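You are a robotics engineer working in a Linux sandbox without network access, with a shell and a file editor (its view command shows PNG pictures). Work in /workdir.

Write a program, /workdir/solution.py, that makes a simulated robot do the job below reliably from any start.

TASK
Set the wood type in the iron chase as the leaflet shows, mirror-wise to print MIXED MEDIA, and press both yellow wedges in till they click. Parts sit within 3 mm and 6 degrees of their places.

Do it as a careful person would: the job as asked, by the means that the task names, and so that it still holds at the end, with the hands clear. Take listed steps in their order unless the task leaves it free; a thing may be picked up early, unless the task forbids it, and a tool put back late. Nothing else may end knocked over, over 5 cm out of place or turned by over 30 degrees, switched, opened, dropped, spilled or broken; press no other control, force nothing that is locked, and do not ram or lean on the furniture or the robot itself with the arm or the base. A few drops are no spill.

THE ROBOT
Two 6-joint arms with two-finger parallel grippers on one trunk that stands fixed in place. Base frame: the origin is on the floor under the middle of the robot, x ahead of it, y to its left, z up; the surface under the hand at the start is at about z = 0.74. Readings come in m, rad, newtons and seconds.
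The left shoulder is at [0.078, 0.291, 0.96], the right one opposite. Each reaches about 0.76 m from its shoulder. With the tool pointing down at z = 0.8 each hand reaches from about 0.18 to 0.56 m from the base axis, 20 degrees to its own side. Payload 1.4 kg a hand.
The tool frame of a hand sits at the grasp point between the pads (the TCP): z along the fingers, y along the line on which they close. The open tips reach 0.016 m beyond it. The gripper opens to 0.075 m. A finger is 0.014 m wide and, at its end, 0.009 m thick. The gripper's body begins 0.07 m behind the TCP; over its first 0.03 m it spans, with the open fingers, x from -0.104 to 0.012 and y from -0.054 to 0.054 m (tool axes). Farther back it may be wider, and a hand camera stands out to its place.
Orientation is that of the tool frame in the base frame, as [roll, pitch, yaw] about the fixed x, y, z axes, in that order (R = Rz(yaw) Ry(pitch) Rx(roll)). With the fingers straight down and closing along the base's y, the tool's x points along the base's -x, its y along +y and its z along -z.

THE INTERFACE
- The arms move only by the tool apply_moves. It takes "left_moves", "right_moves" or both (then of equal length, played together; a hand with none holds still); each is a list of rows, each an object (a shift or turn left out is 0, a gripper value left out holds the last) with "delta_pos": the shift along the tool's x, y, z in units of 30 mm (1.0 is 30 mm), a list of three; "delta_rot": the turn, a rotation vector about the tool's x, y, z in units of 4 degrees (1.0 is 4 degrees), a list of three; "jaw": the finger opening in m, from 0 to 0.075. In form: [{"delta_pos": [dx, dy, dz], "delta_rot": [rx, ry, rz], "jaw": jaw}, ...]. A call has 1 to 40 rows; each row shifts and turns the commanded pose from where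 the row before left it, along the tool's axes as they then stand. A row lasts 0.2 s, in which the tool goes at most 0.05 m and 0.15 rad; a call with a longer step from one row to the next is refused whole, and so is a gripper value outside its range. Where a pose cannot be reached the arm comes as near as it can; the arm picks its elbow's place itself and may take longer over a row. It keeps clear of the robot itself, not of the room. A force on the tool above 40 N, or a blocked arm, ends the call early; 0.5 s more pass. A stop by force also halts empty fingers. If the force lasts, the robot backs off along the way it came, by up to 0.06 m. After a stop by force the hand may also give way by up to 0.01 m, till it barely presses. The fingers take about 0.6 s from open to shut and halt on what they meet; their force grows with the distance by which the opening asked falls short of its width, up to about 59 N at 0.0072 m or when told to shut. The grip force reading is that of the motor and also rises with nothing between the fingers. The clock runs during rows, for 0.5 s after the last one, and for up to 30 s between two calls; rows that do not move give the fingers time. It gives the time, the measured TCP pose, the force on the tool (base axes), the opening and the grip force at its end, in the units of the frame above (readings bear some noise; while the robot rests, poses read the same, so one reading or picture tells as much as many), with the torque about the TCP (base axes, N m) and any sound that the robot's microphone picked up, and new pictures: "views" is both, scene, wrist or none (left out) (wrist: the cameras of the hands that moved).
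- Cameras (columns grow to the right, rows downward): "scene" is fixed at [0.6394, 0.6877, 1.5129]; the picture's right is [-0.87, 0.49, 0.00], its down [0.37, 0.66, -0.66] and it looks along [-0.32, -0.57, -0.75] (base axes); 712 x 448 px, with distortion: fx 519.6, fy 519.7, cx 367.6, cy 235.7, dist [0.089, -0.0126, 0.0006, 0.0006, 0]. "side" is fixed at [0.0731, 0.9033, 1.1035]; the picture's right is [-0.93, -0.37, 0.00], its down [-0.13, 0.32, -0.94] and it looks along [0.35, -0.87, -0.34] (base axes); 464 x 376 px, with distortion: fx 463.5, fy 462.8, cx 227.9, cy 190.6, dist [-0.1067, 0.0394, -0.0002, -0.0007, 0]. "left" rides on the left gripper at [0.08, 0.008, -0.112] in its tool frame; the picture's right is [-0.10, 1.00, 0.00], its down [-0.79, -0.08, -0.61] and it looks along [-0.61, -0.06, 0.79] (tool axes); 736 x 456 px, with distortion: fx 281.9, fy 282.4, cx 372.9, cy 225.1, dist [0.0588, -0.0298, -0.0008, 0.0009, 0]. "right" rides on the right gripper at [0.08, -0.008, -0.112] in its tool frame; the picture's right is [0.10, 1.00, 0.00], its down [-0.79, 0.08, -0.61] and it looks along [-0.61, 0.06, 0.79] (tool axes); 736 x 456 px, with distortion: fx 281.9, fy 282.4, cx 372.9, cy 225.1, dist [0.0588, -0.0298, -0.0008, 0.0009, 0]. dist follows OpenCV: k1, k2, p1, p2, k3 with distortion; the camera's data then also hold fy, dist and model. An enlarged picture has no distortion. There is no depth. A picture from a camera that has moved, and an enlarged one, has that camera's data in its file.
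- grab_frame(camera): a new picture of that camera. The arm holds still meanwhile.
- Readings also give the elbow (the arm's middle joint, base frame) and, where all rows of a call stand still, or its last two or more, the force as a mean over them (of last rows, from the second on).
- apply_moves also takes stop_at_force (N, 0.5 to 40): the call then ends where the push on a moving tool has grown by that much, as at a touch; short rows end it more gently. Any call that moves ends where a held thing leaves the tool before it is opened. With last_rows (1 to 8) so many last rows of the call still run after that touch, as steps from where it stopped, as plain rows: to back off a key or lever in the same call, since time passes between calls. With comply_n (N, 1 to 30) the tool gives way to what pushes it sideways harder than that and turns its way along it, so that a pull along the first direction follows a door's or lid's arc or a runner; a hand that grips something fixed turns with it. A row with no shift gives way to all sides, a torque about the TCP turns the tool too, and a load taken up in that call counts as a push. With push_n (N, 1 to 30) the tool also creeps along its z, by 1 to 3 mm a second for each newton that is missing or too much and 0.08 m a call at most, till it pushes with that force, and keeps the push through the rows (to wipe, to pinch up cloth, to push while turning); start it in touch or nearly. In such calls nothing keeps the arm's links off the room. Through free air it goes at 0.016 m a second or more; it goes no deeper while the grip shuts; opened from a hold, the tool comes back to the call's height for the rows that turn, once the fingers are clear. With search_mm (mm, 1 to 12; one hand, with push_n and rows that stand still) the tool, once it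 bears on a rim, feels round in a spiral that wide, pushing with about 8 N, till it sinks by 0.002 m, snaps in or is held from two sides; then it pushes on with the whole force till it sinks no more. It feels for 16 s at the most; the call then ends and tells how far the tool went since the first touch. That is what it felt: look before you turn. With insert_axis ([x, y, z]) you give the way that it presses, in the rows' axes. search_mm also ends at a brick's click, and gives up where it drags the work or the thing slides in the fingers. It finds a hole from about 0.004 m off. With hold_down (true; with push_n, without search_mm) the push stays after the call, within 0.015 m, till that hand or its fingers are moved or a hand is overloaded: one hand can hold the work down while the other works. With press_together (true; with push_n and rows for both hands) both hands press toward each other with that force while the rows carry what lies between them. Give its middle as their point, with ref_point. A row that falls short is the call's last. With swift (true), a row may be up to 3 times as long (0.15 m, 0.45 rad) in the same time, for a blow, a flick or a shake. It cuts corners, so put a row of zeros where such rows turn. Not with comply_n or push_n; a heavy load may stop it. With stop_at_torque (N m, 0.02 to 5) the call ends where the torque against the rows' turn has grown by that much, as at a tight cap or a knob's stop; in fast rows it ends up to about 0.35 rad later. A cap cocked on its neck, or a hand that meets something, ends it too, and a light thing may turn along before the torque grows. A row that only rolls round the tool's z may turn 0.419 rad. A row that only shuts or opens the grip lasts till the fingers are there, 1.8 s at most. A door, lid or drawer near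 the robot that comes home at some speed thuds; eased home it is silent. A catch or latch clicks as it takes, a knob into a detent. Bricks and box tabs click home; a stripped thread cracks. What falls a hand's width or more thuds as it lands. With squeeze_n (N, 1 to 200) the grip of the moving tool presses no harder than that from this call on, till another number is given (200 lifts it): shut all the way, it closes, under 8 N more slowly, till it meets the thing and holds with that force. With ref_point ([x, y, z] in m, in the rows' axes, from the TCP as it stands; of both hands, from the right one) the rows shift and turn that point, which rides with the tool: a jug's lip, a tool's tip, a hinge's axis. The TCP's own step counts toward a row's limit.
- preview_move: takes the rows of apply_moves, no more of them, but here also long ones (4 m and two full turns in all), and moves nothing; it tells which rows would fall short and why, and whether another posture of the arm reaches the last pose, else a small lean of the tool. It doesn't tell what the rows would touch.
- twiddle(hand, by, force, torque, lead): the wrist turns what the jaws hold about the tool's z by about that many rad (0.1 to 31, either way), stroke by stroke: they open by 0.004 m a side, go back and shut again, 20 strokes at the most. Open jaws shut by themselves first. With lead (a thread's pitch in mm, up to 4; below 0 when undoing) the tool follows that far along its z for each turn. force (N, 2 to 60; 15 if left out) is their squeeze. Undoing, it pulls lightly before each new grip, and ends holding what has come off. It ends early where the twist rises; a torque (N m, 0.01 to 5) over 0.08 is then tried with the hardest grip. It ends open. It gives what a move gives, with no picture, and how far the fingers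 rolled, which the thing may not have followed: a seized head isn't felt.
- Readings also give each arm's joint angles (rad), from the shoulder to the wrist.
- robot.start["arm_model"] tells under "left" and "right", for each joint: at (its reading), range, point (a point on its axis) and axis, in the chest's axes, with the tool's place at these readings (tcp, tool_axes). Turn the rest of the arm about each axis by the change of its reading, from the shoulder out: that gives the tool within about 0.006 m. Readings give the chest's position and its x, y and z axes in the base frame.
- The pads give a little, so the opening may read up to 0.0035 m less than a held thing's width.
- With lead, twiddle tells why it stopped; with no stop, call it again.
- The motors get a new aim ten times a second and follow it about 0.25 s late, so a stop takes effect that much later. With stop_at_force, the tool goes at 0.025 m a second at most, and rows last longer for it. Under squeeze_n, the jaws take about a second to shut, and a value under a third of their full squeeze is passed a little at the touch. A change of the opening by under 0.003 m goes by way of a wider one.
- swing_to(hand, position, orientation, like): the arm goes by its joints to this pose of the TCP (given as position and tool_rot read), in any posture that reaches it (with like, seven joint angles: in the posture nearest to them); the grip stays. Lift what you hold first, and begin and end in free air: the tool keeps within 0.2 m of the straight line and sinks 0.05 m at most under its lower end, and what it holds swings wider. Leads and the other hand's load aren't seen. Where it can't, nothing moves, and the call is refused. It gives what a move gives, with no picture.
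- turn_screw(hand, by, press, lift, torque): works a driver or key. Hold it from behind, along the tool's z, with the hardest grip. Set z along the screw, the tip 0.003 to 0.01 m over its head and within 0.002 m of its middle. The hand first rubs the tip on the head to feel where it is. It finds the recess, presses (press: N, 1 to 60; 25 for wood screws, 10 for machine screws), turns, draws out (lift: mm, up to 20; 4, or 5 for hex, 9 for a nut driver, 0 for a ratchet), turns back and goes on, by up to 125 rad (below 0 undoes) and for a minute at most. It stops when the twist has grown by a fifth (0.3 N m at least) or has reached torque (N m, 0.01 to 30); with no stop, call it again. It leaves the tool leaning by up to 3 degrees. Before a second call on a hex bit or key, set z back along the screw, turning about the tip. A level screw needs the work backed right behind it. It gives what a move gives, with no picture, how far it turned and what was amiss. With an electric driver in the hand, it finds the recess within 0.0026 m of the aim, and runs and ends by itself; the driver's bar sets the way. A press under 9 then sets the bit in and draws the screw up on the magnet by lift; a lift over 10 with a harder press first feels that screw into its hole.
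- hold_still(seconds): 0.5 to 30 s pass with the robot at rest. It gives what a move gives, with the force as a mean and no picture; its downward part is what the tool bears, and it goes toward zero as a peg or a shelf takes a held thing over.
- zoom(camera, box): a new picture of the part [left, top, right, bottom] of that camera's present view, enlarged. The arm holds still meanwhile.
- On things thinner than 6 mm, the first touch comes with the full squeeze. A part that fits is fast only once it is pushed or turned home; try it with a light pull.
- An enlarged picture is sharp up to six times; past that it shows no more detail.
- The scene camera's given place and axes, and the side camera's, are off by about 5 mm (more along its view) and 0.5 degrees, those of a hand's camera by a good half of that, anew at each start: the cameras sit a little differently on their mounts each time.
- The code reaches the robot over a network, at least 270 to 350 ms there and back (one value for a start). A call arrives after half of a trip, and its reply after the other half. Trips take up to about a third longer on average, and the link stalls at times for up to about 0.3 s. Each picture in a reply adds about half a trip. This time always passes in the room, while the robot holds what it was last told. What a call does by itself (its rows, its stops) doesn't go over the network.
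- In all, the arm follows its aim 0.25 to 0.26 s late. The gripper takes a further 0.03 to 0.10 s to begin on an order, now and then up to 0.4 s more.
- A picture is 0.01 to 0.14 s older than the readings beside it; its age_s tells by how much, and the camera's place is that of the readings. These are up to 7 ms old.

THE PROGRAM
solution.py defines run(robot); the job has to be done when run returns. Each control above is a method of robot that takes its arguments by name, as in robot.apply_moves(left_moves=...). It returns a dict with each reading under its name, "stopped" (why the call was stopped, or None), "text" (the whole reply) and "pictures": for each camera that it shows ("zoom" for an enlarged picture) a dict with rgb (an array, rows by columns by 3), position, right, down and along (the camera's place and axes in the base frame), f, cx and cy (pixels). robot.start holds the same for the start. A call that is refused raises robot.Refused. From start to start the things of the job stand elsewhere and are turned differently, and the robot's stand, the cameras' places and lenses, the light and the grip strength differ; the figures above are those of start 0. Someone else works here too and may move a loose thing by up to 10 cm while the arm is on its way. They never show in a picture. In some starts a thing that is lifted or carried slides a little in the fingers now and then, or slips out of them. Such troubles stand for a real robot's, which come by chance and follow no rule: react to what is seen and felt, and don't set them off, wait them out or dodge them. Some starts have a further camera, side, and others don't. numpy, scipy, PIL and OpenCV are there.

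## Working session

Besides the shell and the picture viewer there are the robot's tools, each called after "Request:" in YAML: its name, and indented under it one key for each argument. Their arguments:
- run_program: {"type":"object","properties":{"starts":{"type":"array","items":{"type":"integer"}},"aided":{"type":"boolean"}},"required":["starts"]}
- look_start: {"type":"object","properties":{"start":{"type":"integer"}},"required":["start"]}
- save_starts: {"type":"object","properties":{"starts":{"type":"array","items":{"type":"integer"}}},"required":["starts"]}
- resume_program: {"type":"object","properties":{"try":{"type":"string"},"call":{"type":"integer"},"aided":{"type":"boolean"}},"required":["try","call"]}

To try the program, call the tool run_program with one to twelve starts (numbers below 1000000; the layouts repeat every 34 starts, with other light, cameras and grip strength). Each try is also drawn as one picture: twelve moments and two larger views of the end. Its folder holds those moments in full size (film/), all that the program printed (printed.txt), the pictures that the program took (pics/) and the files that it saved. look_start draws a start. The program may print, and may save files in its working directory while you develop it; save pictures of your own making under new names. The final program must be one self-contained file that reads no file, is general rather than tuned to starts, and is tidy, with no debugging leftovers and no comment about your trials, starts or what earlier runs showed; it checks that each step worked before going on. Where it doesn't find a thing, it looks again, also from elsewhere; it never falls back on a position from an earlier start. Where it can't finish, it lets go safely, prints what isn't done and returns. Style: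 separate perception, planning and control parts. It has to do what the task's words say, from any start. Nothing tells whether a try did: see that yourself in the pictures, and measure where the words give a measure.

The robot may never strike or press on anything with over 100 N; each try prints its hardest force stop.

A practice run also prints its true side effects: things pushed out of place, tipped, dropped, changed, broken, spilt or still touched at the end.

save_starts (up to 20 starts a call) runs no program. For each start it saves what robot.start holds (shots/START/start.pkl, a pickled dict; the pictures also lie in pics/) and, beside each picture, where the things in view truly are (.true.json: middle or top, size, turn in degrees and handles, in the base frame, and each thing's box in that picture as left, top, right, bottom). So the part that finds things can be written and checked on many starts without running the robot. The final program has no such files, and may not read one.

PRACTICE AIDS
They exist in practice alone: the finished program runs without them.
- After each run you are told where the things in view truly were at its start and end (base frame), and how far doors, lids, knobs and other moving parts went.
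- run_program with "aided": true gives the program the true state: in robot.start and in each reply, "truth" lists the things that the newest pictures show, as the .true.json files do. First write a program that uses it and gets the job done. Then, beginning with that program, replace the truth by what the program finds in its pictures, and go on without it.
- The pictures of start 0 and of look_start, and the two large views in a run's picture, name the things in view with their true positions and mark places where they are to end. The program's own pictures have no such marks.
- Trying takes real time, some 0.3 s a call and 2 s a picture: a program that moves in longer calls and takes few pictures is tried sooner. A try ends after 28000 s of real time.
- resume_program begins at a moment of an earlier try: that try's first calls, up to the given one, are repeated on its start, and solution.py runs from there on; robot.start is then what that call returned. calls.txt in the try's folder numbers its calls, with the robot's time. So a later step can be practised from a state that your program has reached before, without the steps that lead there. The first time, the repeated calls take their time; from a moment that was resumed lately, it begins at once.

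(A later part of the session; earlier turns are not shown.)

Request:
run_program:
  starts: [3090,3125,3422,3457,3432,3467,3400,3435]

```text
start 3090: the program ran to its end; ended at 833 s after 407 calls; force stops 0; side effects: none; picture: runs/060_start3090/film.png
truly, at the start (base frame, m): iron chase middle [0.332, 0.05, 0.754], turned -90.0 degrees; letter m block middle [0.298, 0.411, 0.758], turned 166.0 degrees; letter i block middle [0.521, -0.145, 0.758], turned -178.0 degrees; letter x block middle [0.233, 0.415, 0.758], turned -66.0 degrees; letter e block middle [0.212, -0.023, 0.752], turned 13.0 degrees; letter d block middle [0.488, 0.367, 0.758], turned -16.0 degrees; red diamond block middle [0.416, -0.195, 0.758], turned -87.0 degrees; blue star block middle [0.222, 0.045, 0.756], turned -103.0 degrees; letter m block middle [0.4, 0.217, 0.758], turned 92.0 degrees; letter e block middle [0.339, -0.146, 0.758], turned 82.0 degrees; letter d block middle [0.346, 0.32, 0.758], turned 93.0 degrees; letter i block middle [0.196, -0.083, 0.752], turned 9.0 degrees; letter a block middle [0.434, 0.391, 0.758], turned -5.0 degrees; spacing bar middle [0.505, 0.056, 0.752], turned -114.0 degrees; yellow wedge middle [0.512, 0.302, 0.756], turned -49.0 degrees; yellow wedge middle [0.479, -0.216, 0.756], turned 95.0 degrees
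truly, at the end (base frame, m): iron chase middle [0.332, 0.049, 0.754], turned -90.0 degrees; letter m block middle [0.303, 0.005, 0.763], turned -90.0 degrees; letter i block middle [0.362, 0.0, 0.763], turned -90.0 degrees; letter x block middle [0.362, 0.024, 0.763], turned 90.0 degrees; letter e block middle [0.303, 0.035, 0.763], turned -90.0 degrees; letter d block middle [0.303, 0.062, 0.763], turned -90.0 degrees; red diamond block middle [0.362, 0.109, 0.763], turned 90.0 degrees; blue star block middle [0.303, -0.029, 0.763], turned -90.0 degrees; letter m block middle [0.362, -0.026, 0.763], turned -90.0 degrees; letter e block middle [0.362, 0.051, 0.763], turned -90.0 degrees; letter d block middle [0.362, 0.078, 0.763], turned -90.0 degrees; letter i block middle [0.303, 0.084, 0.763], turned 90.0 degrees; letter a block middle [0.303, 0.109, 0.763], turned -90.0 degrees; spacing bar middle [0.332, 0.05, 0.757], turned -90.0 degrees; yellow wedge middle [0.303, 0.135, 0.762], turned -90.0 degrees; yellow wedge middle [0.362, 0.135, 0.762], turned -90.0 degrees
The type is set and both wedges have clicked.

start 3125: the program ran to its end; ended at 777 s after 391 calls; force stops 0; side effects: none; picture: runs/060_start3125/film.png
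truly, at the start (base frame, m): iron chase middle [0.332, -0.05, 0.754], turned -90.0 degrees; letter m block middle [0.223, -0.048, 0.756], turned -111.0 degrees; letter i block middle [0.508, -0.418, 0.758], turned -146.0 degrees; letter x block middle [0.219, 0.038, 0.755], turned 151.0 degrees; letter e block middle [0.289, -0.405, 0.758], turned -153.0 degrees; letter d block middle [0.403, 0.277, 0.758], turned -151.0 degrees; red diamond block middle [0.245, -0.336, 0.758], turned 34.0 degrees; blue star block middle [0.256, -0.249, 0.758], turned 15.0 degrees; letter m block middle [0.284, 0.28, 0.758], turned -1.0 degrees; letter e block middle [0.438, -0.449, 0.756], turned -151.0 degrees; letter d block middle [0.296, 0.125, 0.758], turned -32.0 degrees; letter i block middle [0.482, -0.327, 0.758], turned 73.0 degrees; letter a block middle [0.31, 0.338, 0.758], turned 112.0 degrees; spacing bar middle [0.439, 0.027, 0.752], turned -82.0 degrees; yellow wedge middle [0.233, 0.217, 0.756], turned -31.0 degrees; yellow wedge middle [0.428, -0.335, 0.756], turned -136.0 degrees
truly, at the end (base frame, m): iron chase middle [0.333, -0.05, 0.754], turned -90.0 degrees; letter m block middle [0.303, -0.095, 0.763], turned -90.0 degrees; letter i block middle [0.362, -0.1, 0.763], turned -90.0 degrees; letter x block middle [0.362, -0.076, 0.763], turned -90.0 degrees; letter e block middle [0.303, -0.065, 0.763], turned -90.0 degrees; letter d block middle [0.303, -0.038, 0.763], turned -90.0 degrees; red diamond block middle [0.362, 0.009, 0.763], turned 90.0 degrees; blue star block middle [0.303, -0.129, 0.763], turned 90.0 degrees; letter m block middle [0.362, -0.126, 0.763], turned -90.0 degrees; letter e block middle [0.362, -0.049, 0.763], turned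 -90.0 degrees; letter d block middle [0.362, -0.022, 0.763], turned -90.0 degrees; letter i block middle [0.303, -0.016, 0.763], turned 90.0 degrees; letter a block middle [0.303, 0.009, 0.763], turned -90.0 degrees; spacing bar middle [0.333, -0.051, 0.757], turned -90.0 degrees; yellow wedge middle [0.303, 0.035, 0.762], turned -91.0 degrees; yellow wedge middle [0.362, 0.035, 0.762], turned -90.0 degrees
Setback: the letter D is not where it was.
The type is set and both wedges have clicked.

start 3422: the program ran to its end; ended at 848 s after 392 calls; force stops 0; side effects: none; picture: runs/060_start3422/film.png
truly, at the start (base frame, m): iron chase middle [0.382, 0.05, 0.754], turned -90.0 degrees; letter m block middle [0.502, 0.273, 0.758], turned -118.0 degrees; letter i block middle [0.415, -0.11, 0.758], turned 175.0 degrees; letter x block middle [0.458, 0.374, 0.758], turned 166.0 degrees; letter e block middle [0.254, -0.035, 0.752], turned -170.0 degrees; letter d block middle [0.345, 0.377, 0.758], turned -57.0 degrees; red diamond block middle [0.525, -0.261, 0.758], turned 73.0 degrees; blue star block middle [0.496, -0.066, 0.758], turned -155.0 degrees; letter m block middle [0.564, 0.338, 0.758], turned -84.0 degrees; letter e block middle [0.416, -0.283, 0.758], turned 74.0 degrees; letter d block middle [0.277, 0.146, 0.757], turned 155.0 degrees; letter i block middle [0.541, 0.05, 0.758], turned 53.0 degrees; letter a block middle [0.44, 0.247, 0.758], turned 92.0 degrees; spacing bar middle [0.566, -0.092, 0.752], turned -96.0 degrees; yellow wedge middle [0.558, 0.184, 0.756], turned 36.0 degrees; yellow wedge middle [0.287, -0.269, 0.756], turned 47.0 degrees
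truly, at the end (base frame, m): iron chase middle [0.383, 0.05, 0.754], turned -90.0 degrees; letter m block middle [0.412, -0.026, 0.763], turned -90.0 degrees; letter i block middle [0.412, 0.0, 0.763], turned -90.0 degrees; letter x block middle [0.412, 0.024, 0.763], turned 90.0 degrees; letter e block middle [0.353, 0.035, 0.763], turned -90.0 degrees; letter d block middle [0.412, 0.078, 0.763], turned -90.0 degrees; red diamond block middle [0.412, 0.109, 0.763], turned 90.0 degrees; blue star block middle [0.353, -0.029, 0.763], turned -90.0 degrees; letter m block middle [0.353, 0.005, 0.763], turned -90.0 degrees; letter e block middle [0.412, 0.051, 0.763], turned -90.0 degrees; letter d block middle [0.353, 0.062, 0.763], turned -90.0 degrees; letter i block middle [0.353, 0.084, 0.763], turned 90.0 degrees; letter a block middle [0.353, 0.109, 0.763], turned -90.0 degrees; spacing bar middle [0.383, 0.049, 0.757], turned -90.0 degrees; yellow wedge middle [0.412, 0.135, 0.762], turned -91.0 degrees; yellow wedge middle [0.353, 0.135, 0.762], turned 90.0 degrees
The type is set and both wedges have clicked.

start 3457: the program ran to its end; ended at 1126 s after 496 calls; force stops 0; side effects: none; picture: runs/060_start3457/film.png
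truly, at the start (base frame, m): iron chase middle [0.462, 0.057, 0.754], turned -92.0 degrees; letter m block middle [0.572, 0.354, 0.758], turned -117.0 degrees; letter i block middle [0.406, -0.315, 0.758], turned -63.0 degrees; letter x block middle [0.473, 0.465, 0.755], turned -42.0 degrees; letter e block middle [0.58, -0.083, 0.758], turned 78.0 degrees; letter d block middle [0.641, 0.219, 0.758], turned 112.0 degrees; red diamond block middle [0.374, -0.19, 0.758], turned -165.0 degrees; blue star block middle [0.71, -0.207, 0.752], turned -12.0 degrees; letter m block middle [0.427, 0.258, 0.758], turned -88.0 degrees; letter e block middle [0.578, 0.058, 0.758], turned -172.0 degrees; letter d block middle [0.361, -0.077, 0.758], turned -43.0 degrees; letter i block middle [0.462, -0.158, 0.758], turned 36.0 degrees; letter a block middle [0.574, 0.272, 0.758], turned 177.0 degrees; spacing bar middle [0.654, -0.013, 0.752], turned 90.0 degrees; yellow wedge middle [0.372, 0.24, 0.756], turned -76.0 degrees; yellow wedge middle [0.65, -0.249, 0.756], turned 43.0 degrees
truly, at the end (base frame, m): iron chase middle [0.463, 0.057, 0.754], turned -92.0 degrees; letter m block middle [0.432, 0.013, 0.763], turned -92.0 degrees; letter i block middle [0.434, 0.093, 0.763], turned 88.0 degrees; letter x block middle [0.491, 0.03, 0.763], turned -92.0 degrees; letter e block middle [0.433, 0.044, 0.763], turned -92.0 degrees; letter d block middle [0.434, 0.07, 0.763], turned -92.0 degrees; red diamond block middle [0.494, 0.115, 0.763], turned 88.0 degrees; blue star block middle [0.431, -0.02, 0.763], turned 88.0 degrees; letter m block middle [0.49, -0.02, 0.763], turned -92.0 degrees; letter e block middle [0.492, 0.058, 0.763], turned -92.0 degrees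; letter d block middle [0.493, 0.084, 0.763], turned -92.0 degrees; letter i block middle [0.491, 0.007, 0.763], turned 88.0 degrees; letter a block middle [0.435, 0.118, 0.763], turned -92.0 degrees; spacing bar middle [0.463, 0.057, 0.757], turned -92.0 degrees; yellow wedge middle [0.495, 0.142, 0.762], turned 88.0 degrees; yellow wedge middle [0.436, 0.143, 0.762], turned -92.0 degrees
The type is set and both wedges have clicked.

start 3432: the program ran to its end; ended at 1005 s after 444 calls; force stops 0; side effects: none; picture: runs/060_start3432/film.png
truly, at the start (base frame, m): iron chase middle [0.423, -0.007, 0.754], turned -91.0 degrees; letter m block middle [0.44, 0.382, 0.758], turned 76.0 degrees; letter i block middle [0.616, -0.159, 0.758], turned -83.0 degrees; letter x block middle [0.303, 0.039, 0.752], turned -14.0 degrees; letter e block middle [0.375, -0.371, 0.758], turned 163.0 degrees; letter d block middle [0.32, 0.312, 0.756], turned 33.0 degrees; red diamond block middle [0.43, -0.401, 0.757], turned 17.0 degrees; blue star block middle [0.366, 0.167, 0.758], turned -61.0 degrees; letter m block middle [0.443, 0.201, 0.758], turned -42.0 degrees; letter e block middle [0.545, -0.28, 0.758], turned 112.0 degrees; letter d block middle [0.434, 0.298, 0.758], turned 3.0 degrees; letter i block middle [0.298, -0.246, 0.748], turned 0.0 degrees; letter a block middle [0.538, 0.345, 0.758], turned 103.0 degrees; spacing bar middle [0.57, 0.043, 0.752], turned -104.0 degrees; yellow wedge middle [0.502, 0.231, 0.756], turned 16.0 degrees; yellow wedge middle [0.403, -0.246, 0.756], turned -69.0 degrees
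truly, at the end (base frame, m): iron chase middle [0.423, -0.008, 0.754], turned -91.0 degrees; letter m block middle [0.393, -0.052, 0.763], turned -91.0 degrees; letter i block middle [0.394, 0.027, 0.763], turned -91.0 degrees; letter x block middle [0.452, -0.034, 0.763], turned 89.0 degrees; letter e block middle [0.453, -0.006, 0.763], turned -91.0 degrees; letter d block middle [0.453, 0.02, 0.763], turned -91.0 degrees; red diamond block middle [0.454, 0.051, 0.763], turned 89.0 degrees; blue star block middle [0.393, -0.086, 0.763], turned -91.0 degrees; letter m block middle [0.452, -0.084, 0.763], turned -91.0 degrees; letter e block middle [0.394, -0.022, 0.763], turned -91.0 degrees; letter d block middle [0.394, 0.005, 0.763], turned -91.0 degrees; letter i block middle [0.452, -0.057, 0.763], turned -91.0 degrees; letter a block middle [0.395, 0.052, 0.763], turned -91.0 degrees; spacing bar middle [0.424, -0.008, 0.757], turned -91.0 degrees; yellow wedge middle [0.454, 0.077, 0.762], turned -91.0 degrees; yellow wedge middle [0.395, 0.078, 0.762], turned 89.0 degrees
Setback: the letter I lies otherwise than thought.
Setback: the letter I is not where it was.
Setback: the spacing bar is not where it was.
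Setback: the spacing bar lies otherwise than thought.
The type is set and both wedges have clicked.

start 3467: the program ran to its end; ended at 931 s after 423 calls; force stops 0; side effects: none; picture: runs/060_start3467/film.png
truly, at the start (base frame, m): iron chase middle [0.332, 0.0, 0.754], turned -90.0 degrees; letter m block middle [0.423, 0.356, 0.758], turned -85.0 degrees; letter i block middle [0.534, -0.131, 0.758], turned 31.0 degrees; letter x block middle [0.276, 0.249, 0.758], turned -95.0 degrees; letter e block middle [0.487, -0.302, 0.758], turned 126.0 degrees; letter d block middle [0.222, 0.315, 0.756], turned 58.0 degrees; red diamond block middle [0.276, -0.368, 0.758], turned -117.0 degrees; blue star block middle [0.418, -0.286, 0.758], turned -53.0 degrees; letter m block middle [0.205, -0.094, 0.752], turned -4.0 degrees; letter e block middle [0.523, -0.191, 0.758], turned 134.0 degrees; letter d block middle [0.226, 0.012, 0.756], turned -171.0 degrees; letter i block middle [0.462, -0.385, 0.758], turned 163.0 degrees; letter a block middle [0.333, 0.353, 0.758], turned 78.0 degrees; spacing bar middle [0.436, 0.288, 0.752], turned 1.0 degrees; yellow wedge middle [0.469, 0.198, 0.756], turned 164.0 degrees; yellow wedge middle [0.26, -0.281, 0.756], turned -69.0 degrees
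truly, at the end (base frame, m): iron chase middle [0.333, -0.001, 0.754], turned -90.0 degrees; letter m block middle [0.362, -0.076, 0.763], turned -90.0 degrees; letter i block middle [0.303, 0.034, 0.763], turned 90.0 degrees; letter x block middle [0.362, -0.026, 0.763], turned 90.0 degrees; letter e block middle [0.362, 0.001, 0.763], turned -90.0 degrees; letter d block middle [0.362, 0.028, 0.763], turned -90.0 degrees; red diamond block middle [0.362, 0.059, 0.763], turned 90.0 degrees; blue star block middle [0.303, -0.079, 0.763], turned 90.0 degrees; letter m block middle [0.303, -0.045, 0.763], turned -90.0 degrees; letter e block middle [0.303, -0.015, 0.763], turned -90.0 degrees; letter d block middle [0.303, 0.012, 0.763], turned -90.0 degrees; letter i block middle [0.362, -0.05, 0.763], turned -90.0 degrees; letter a block middle [0.303, 0.059, 0.763], turned -90.0 degrees; spacing bar middle [0.333, 0.0, 0.757], turned -90.0 degrees; yellow wedge middle [0.362, 0.085, 0.762], turned 90.0 degrees; yellow wedge middle [0.303, 0.085, 0.762], turned 90.0 degrees
Setback: the yellow wedge lies otherwise than thought.
The type is set and both wedges have clicked.

start 3400: the program ran to its end; ended at 820 s after 366 calls; force stops 0; side effects: none; picture: runs/060_start3400/film.png
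truly, at the start (base frame, m): iron chase middle [0.386, 0.06, 0.754], turned -84.0 degrees; letter m block middle [0.368, 0.458, 0.755], turned -37.0 degrees; letter i block middle [0.256, -0.009, 0.752], turned 72.0 degrees; letter x block middle [0.349, 0.359, 0.758], turned -149.0 degrees; letter e block middle [0.34, -0.17, 0.758], turned -106.0 degrees; letter d block middle [0.267, 0.359, 0.755], turned 93.0 degrees; red diamond block middle [0.326, -0.253, 0.758], turned 75.0 degrees; blue star block middle [0.4, -0.32, 0.758], turned 39.0 degrees; letter m block middle [0.276, 0.228, 0.757], turned -39.0 degrees; letter e block middle [0.533, -0.123, 0.758], turned -31.0 degrees; letter d block middle [0.554, 0.283, 0.758], turned -19.0 degrees; letter i block middle [0.468, -0.251, 0.758], turned -148.0 degrees; letter a block middle [0.48, 0.419, 0.758], turned -44.0 degrees; spacing bar middle [0.54, -0.001, 0.752], turned -61.0 degrees; yellow wedge middle [0.557, 0.207, 0.756], turned 40.0 degrees; yellow wedge middle [0.516, -0.241, 0.756], turned 146.0 degrees
truly, at the end (base frame, m): iron chase middle [0.387, 0.06, 0.754], turned -84.0 degrees; letter m block middle [0.424, -0.012, 0.763], turned -84.0 degrees; letter i block middle [0.421, 0.014, 0.763], turned 96.0 degrees; letter x block middle [0.419, 0.037, 0.763], turned 96.0 degrees; letter e block middle [0.416, 0.065, 0.763], turned -84.0 degrees; letter d block middle [0.413, 0.091, 0.763], turned -84.0 degrees; red diamond block middle [0.41, 0.122, 0.763], turned 96.0 degrees; blue star block middle [0.366, -0.021, 0.763], turned 96.0 degrees; letter m block middle [0.362, 0.012, 0.763], turned -84.0 degrees; letter e block middle [0.359, 0.043, 0.763], turned -84.0 degrees; letter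 d block middle [0.356, 0.069, 0.763], turned -84.0 degrees; letter i block middle [0.354, 0.091, 0.763], turned -84.0 degrees; letter a block middle [0.351, 0.116, 0.763], turned -84.0 degrees; spacing bar middle [0.387, 0.06, 0.757], turned -84.0 degrees; yellow wedge middle [0.407, 0.148, 0.762], turned -84.0 degrees; yellow wedge middle [0.349, 0.142, 0.762], turned -85.0 degrees
The type is set and both wedges have clicked.

start 3435: the program ran to its end; ended at 959 s after 432 calls; force stops 0; side effects: none; picture: runs/060_start3435/film.png
truly, at the start (base frame, m): iron chase middle [0.382, 0.05, 0.754], turned -90.0 degrees; letter m block middle [0.395, 0.439, 0.758], turned 8.0 degrees; letter i block middle [0.27, 0.031, 0.755], turned 138.0 degrees; letter x block middle [0.25, 0.165, 0.752], turned 8.0 degrees; letter e block middle [0.556, -0.109, 0.758], turned 12.0 degrees; letter d block middle [0.384, 0.259, 0.758], turned 74.0 degrees; red diamond block middle [0.531, -0.327, 0.758], turned 168.0 degrees; blue star block middle [0.548, -0.237, 0.758], turned -59.0 degrees; letter m block middle [0.273, 0.283, 0.756], turned -157.0 degrees; letter e block middle [0.346, -0.196, 0.758], turned 24.0 degrees; letter d block middle [0.489, 0.069, 0.758], turned -95.0 degrees; letter i block middle [0.346, -0.253, 0.758], turned -39.0 degrees; letter a block middle [0.579, 0.3, 0.758], turned -154.0 degrees; spacing bar middle [0.558, 0.094, 0.752], turned 92.0 degrees; yellow wedge middle [0.258, 0.113, 0.75], turned -53.0 degrees; yellow wedge middle [0.439, -0.241, 0.756], turned -109.0 degrees
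truly, at the end (base frame, m): iron chase middle [0.383, 0.05, 0.754], turned -90.0 degrees; letter m block middle [0.412, -0.026, 0.763], turned -90.0 degrees; letter i block middle [0.353, 0.084, 0.763], turned 90.0 degrees; letter x block middle [0.412, 0.024, 0.763], turned -90.0 degrees; letter e block middle [0.353, 0.035, 0.763], turned -90.0 degrees; letter d block middle [0.412, 0.078, 0.763], turned -90.0 degrees; red diamond block middle [0.412, 0.109, 0.763], turned -90.0 degrees; blue star block middle [0.353, -0.029, 0.763], turned -90.0 degrees; letter m block middle [0.353, 0.005, 0.763], turned -90.0 degrees; letter e block middle [0.412, 0.051, 0.763], turned -90.0 degrees; letter d block middle [0.353, 0.062, 0.763], turned -90.0 degrees; letter i block middle [0.412, 0.0, 0.763], turned 90.0 degrees; letter a block middle [0.354, 0.109, 0.763], turned -90.0 degrees; spacing bar middle [0.383, 0.05, 0.757], turned -90.0 degrees; yellow wedge middle [0.412, 0.135, 0.762], turned 89.0 degrees; yellow wedge middle [0.353, 0.135, 0.762], turned -90.0 degrees
The type is set and both wedges have clicked.
```

```bash
cd /workdir && python3 exp/check.py <<'EOF'
3457: iron chase middle [0.463, 0.057, 0.754], turned -92.0 degrees; letter m block middle [0.432, 0.013, 0.763], turned -92.0 degrees; letter i block middle [0.434, 0.093, 0.763], turned 88.0 degrees; letter x block middle [0.491, 0.03, 0.763], turned -92.0 degrees; letter e block middle [0.433, 0.044, 0.763], turned -92.0 degrees; letter d block middle [0.434, 0.07, 0.763], turned -92.0 degrees; red diamond block middle [0.494, 0.115, 0.763], turned 88.0 degrees; blue star block middle [0.431, -0.02, 0.763], turned 88.0 degrees; letter m block middle [0.49, -0.02, 0.763], turned -92.0 degrees; letter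 e block middle [0.492, 0.058, 0.763], turned -92.0 degrees; letter d block middle [0.493, 0.084, 0.763], turned -92.0 degrees; letter i block middle [0.491, 0.007, 0.763], turned 88.0 degrees; letter a block middle [0.435, 0.118, 0.763], turned -92.0 degrees; spacing bar middle [0.463, 0.057, 0.757], turned -92.0 degrees; yellow wedge middle [0.495, 0.142, 0.762], turned 88.0 degrees; yellow wedge middle [0.436, 0.143, 0.762], turned -92.0 degrees
3432: iron chase middle [0.423, -0.008, 0.754], turned -91.0 degrees; letter m block middle [0.393, -0.052, 0.763], turned -91.0 degrees; letter i block middle [0.394, 0.027, 0.763], turned -91.0 degrees; letter x block middle [0.452, -0.034, 0.763], turned 89.0 degrees; letter e block middle [0.453, -0.006, 0.763], turned -91.0 degrees; letter d block middle [0.453, 0.02, 0.763], turned -91.0 degrees; red diamond block middle [0.454, 0.051, 0.763], turned 89.0 degrees; blue star block middle [0.393, -0.086, 0.763], turned -91.0 degrees; letter m block middle [0.452, -0.084, 0.763], turned -91.0 degrees; letter e block middle [0.394, -0.022, 0.763], turned -91.0 degrees; letter d block middle [0.394, 0.005, 0.763], turned -91.0 degrees; letter i block middle [0.452, -0.057, 0.763], turned -91.0 degrees; letter a block middle [0.395, 0.052, 0.763], turned -91.0 degrees; spacing bar middle [0.424, -0.008, 0.757], turned -91.0 degrees; yellow wedge middle [0.454, 0.077, 0.762], turned -91.0 degrees; yellow wedge middle [0.395, 0.078, 0.762], turned 89.0 degrees
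3400: iron chase middle [0.387, 0.06, 0.754], turned -84.0 degrees; letter m block middle [0.424, -0.012, 0.763], turned -84.0 degrees; letter i block middle [0.421, 0.014, 0.763], turned 96.0 degrees; letter x block middle [0.419, 0.037, 0.763], turned 96.0 degrees; letter e block middle [0.416, 0.065, 0.763], turned -84.0 degrees; letter d block middle [0.413, 0.091, 0.763], turned -84.0 degrees; red diamond block middle [0.41, 0.122, 0.763], turned 96.0 degrees; blue star block middle [0.366, -0.021, 0.763], turned 96.0 degrees; letter m block middle [0.362, 0.012, 0.763], turned -84.0 degrees; letter e block middle [0.359, 0.043, 0.763], turned -84.0 degrees; letter d block middle [0.356, 0.069, 0.763], turned -84.0 degrees; letter i block middle [0.354, 0.091, 0.763], turned -84.0 degrees; letter a block middle [0.351, 0.116, 0.763], turned -84.0 degrees; spacing bar middle [0.387, 0.06, 0.757], turned -84.0 degrees; yellow wedge middle [0.407, 0.148, 0.762], turned -84.0 degrees; yellow wedge middle [0.349, 0.142, 0.762], turned -85.0 degrees
EOF
```

```text
3457: ir ((np.float64(2.5), 'letter i'), 0)
3432: ir ((np.float64(1.8), 'letter i'), 0)
3400: ir ((np.float64(2.1), 'letter d'), 1.0)
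```

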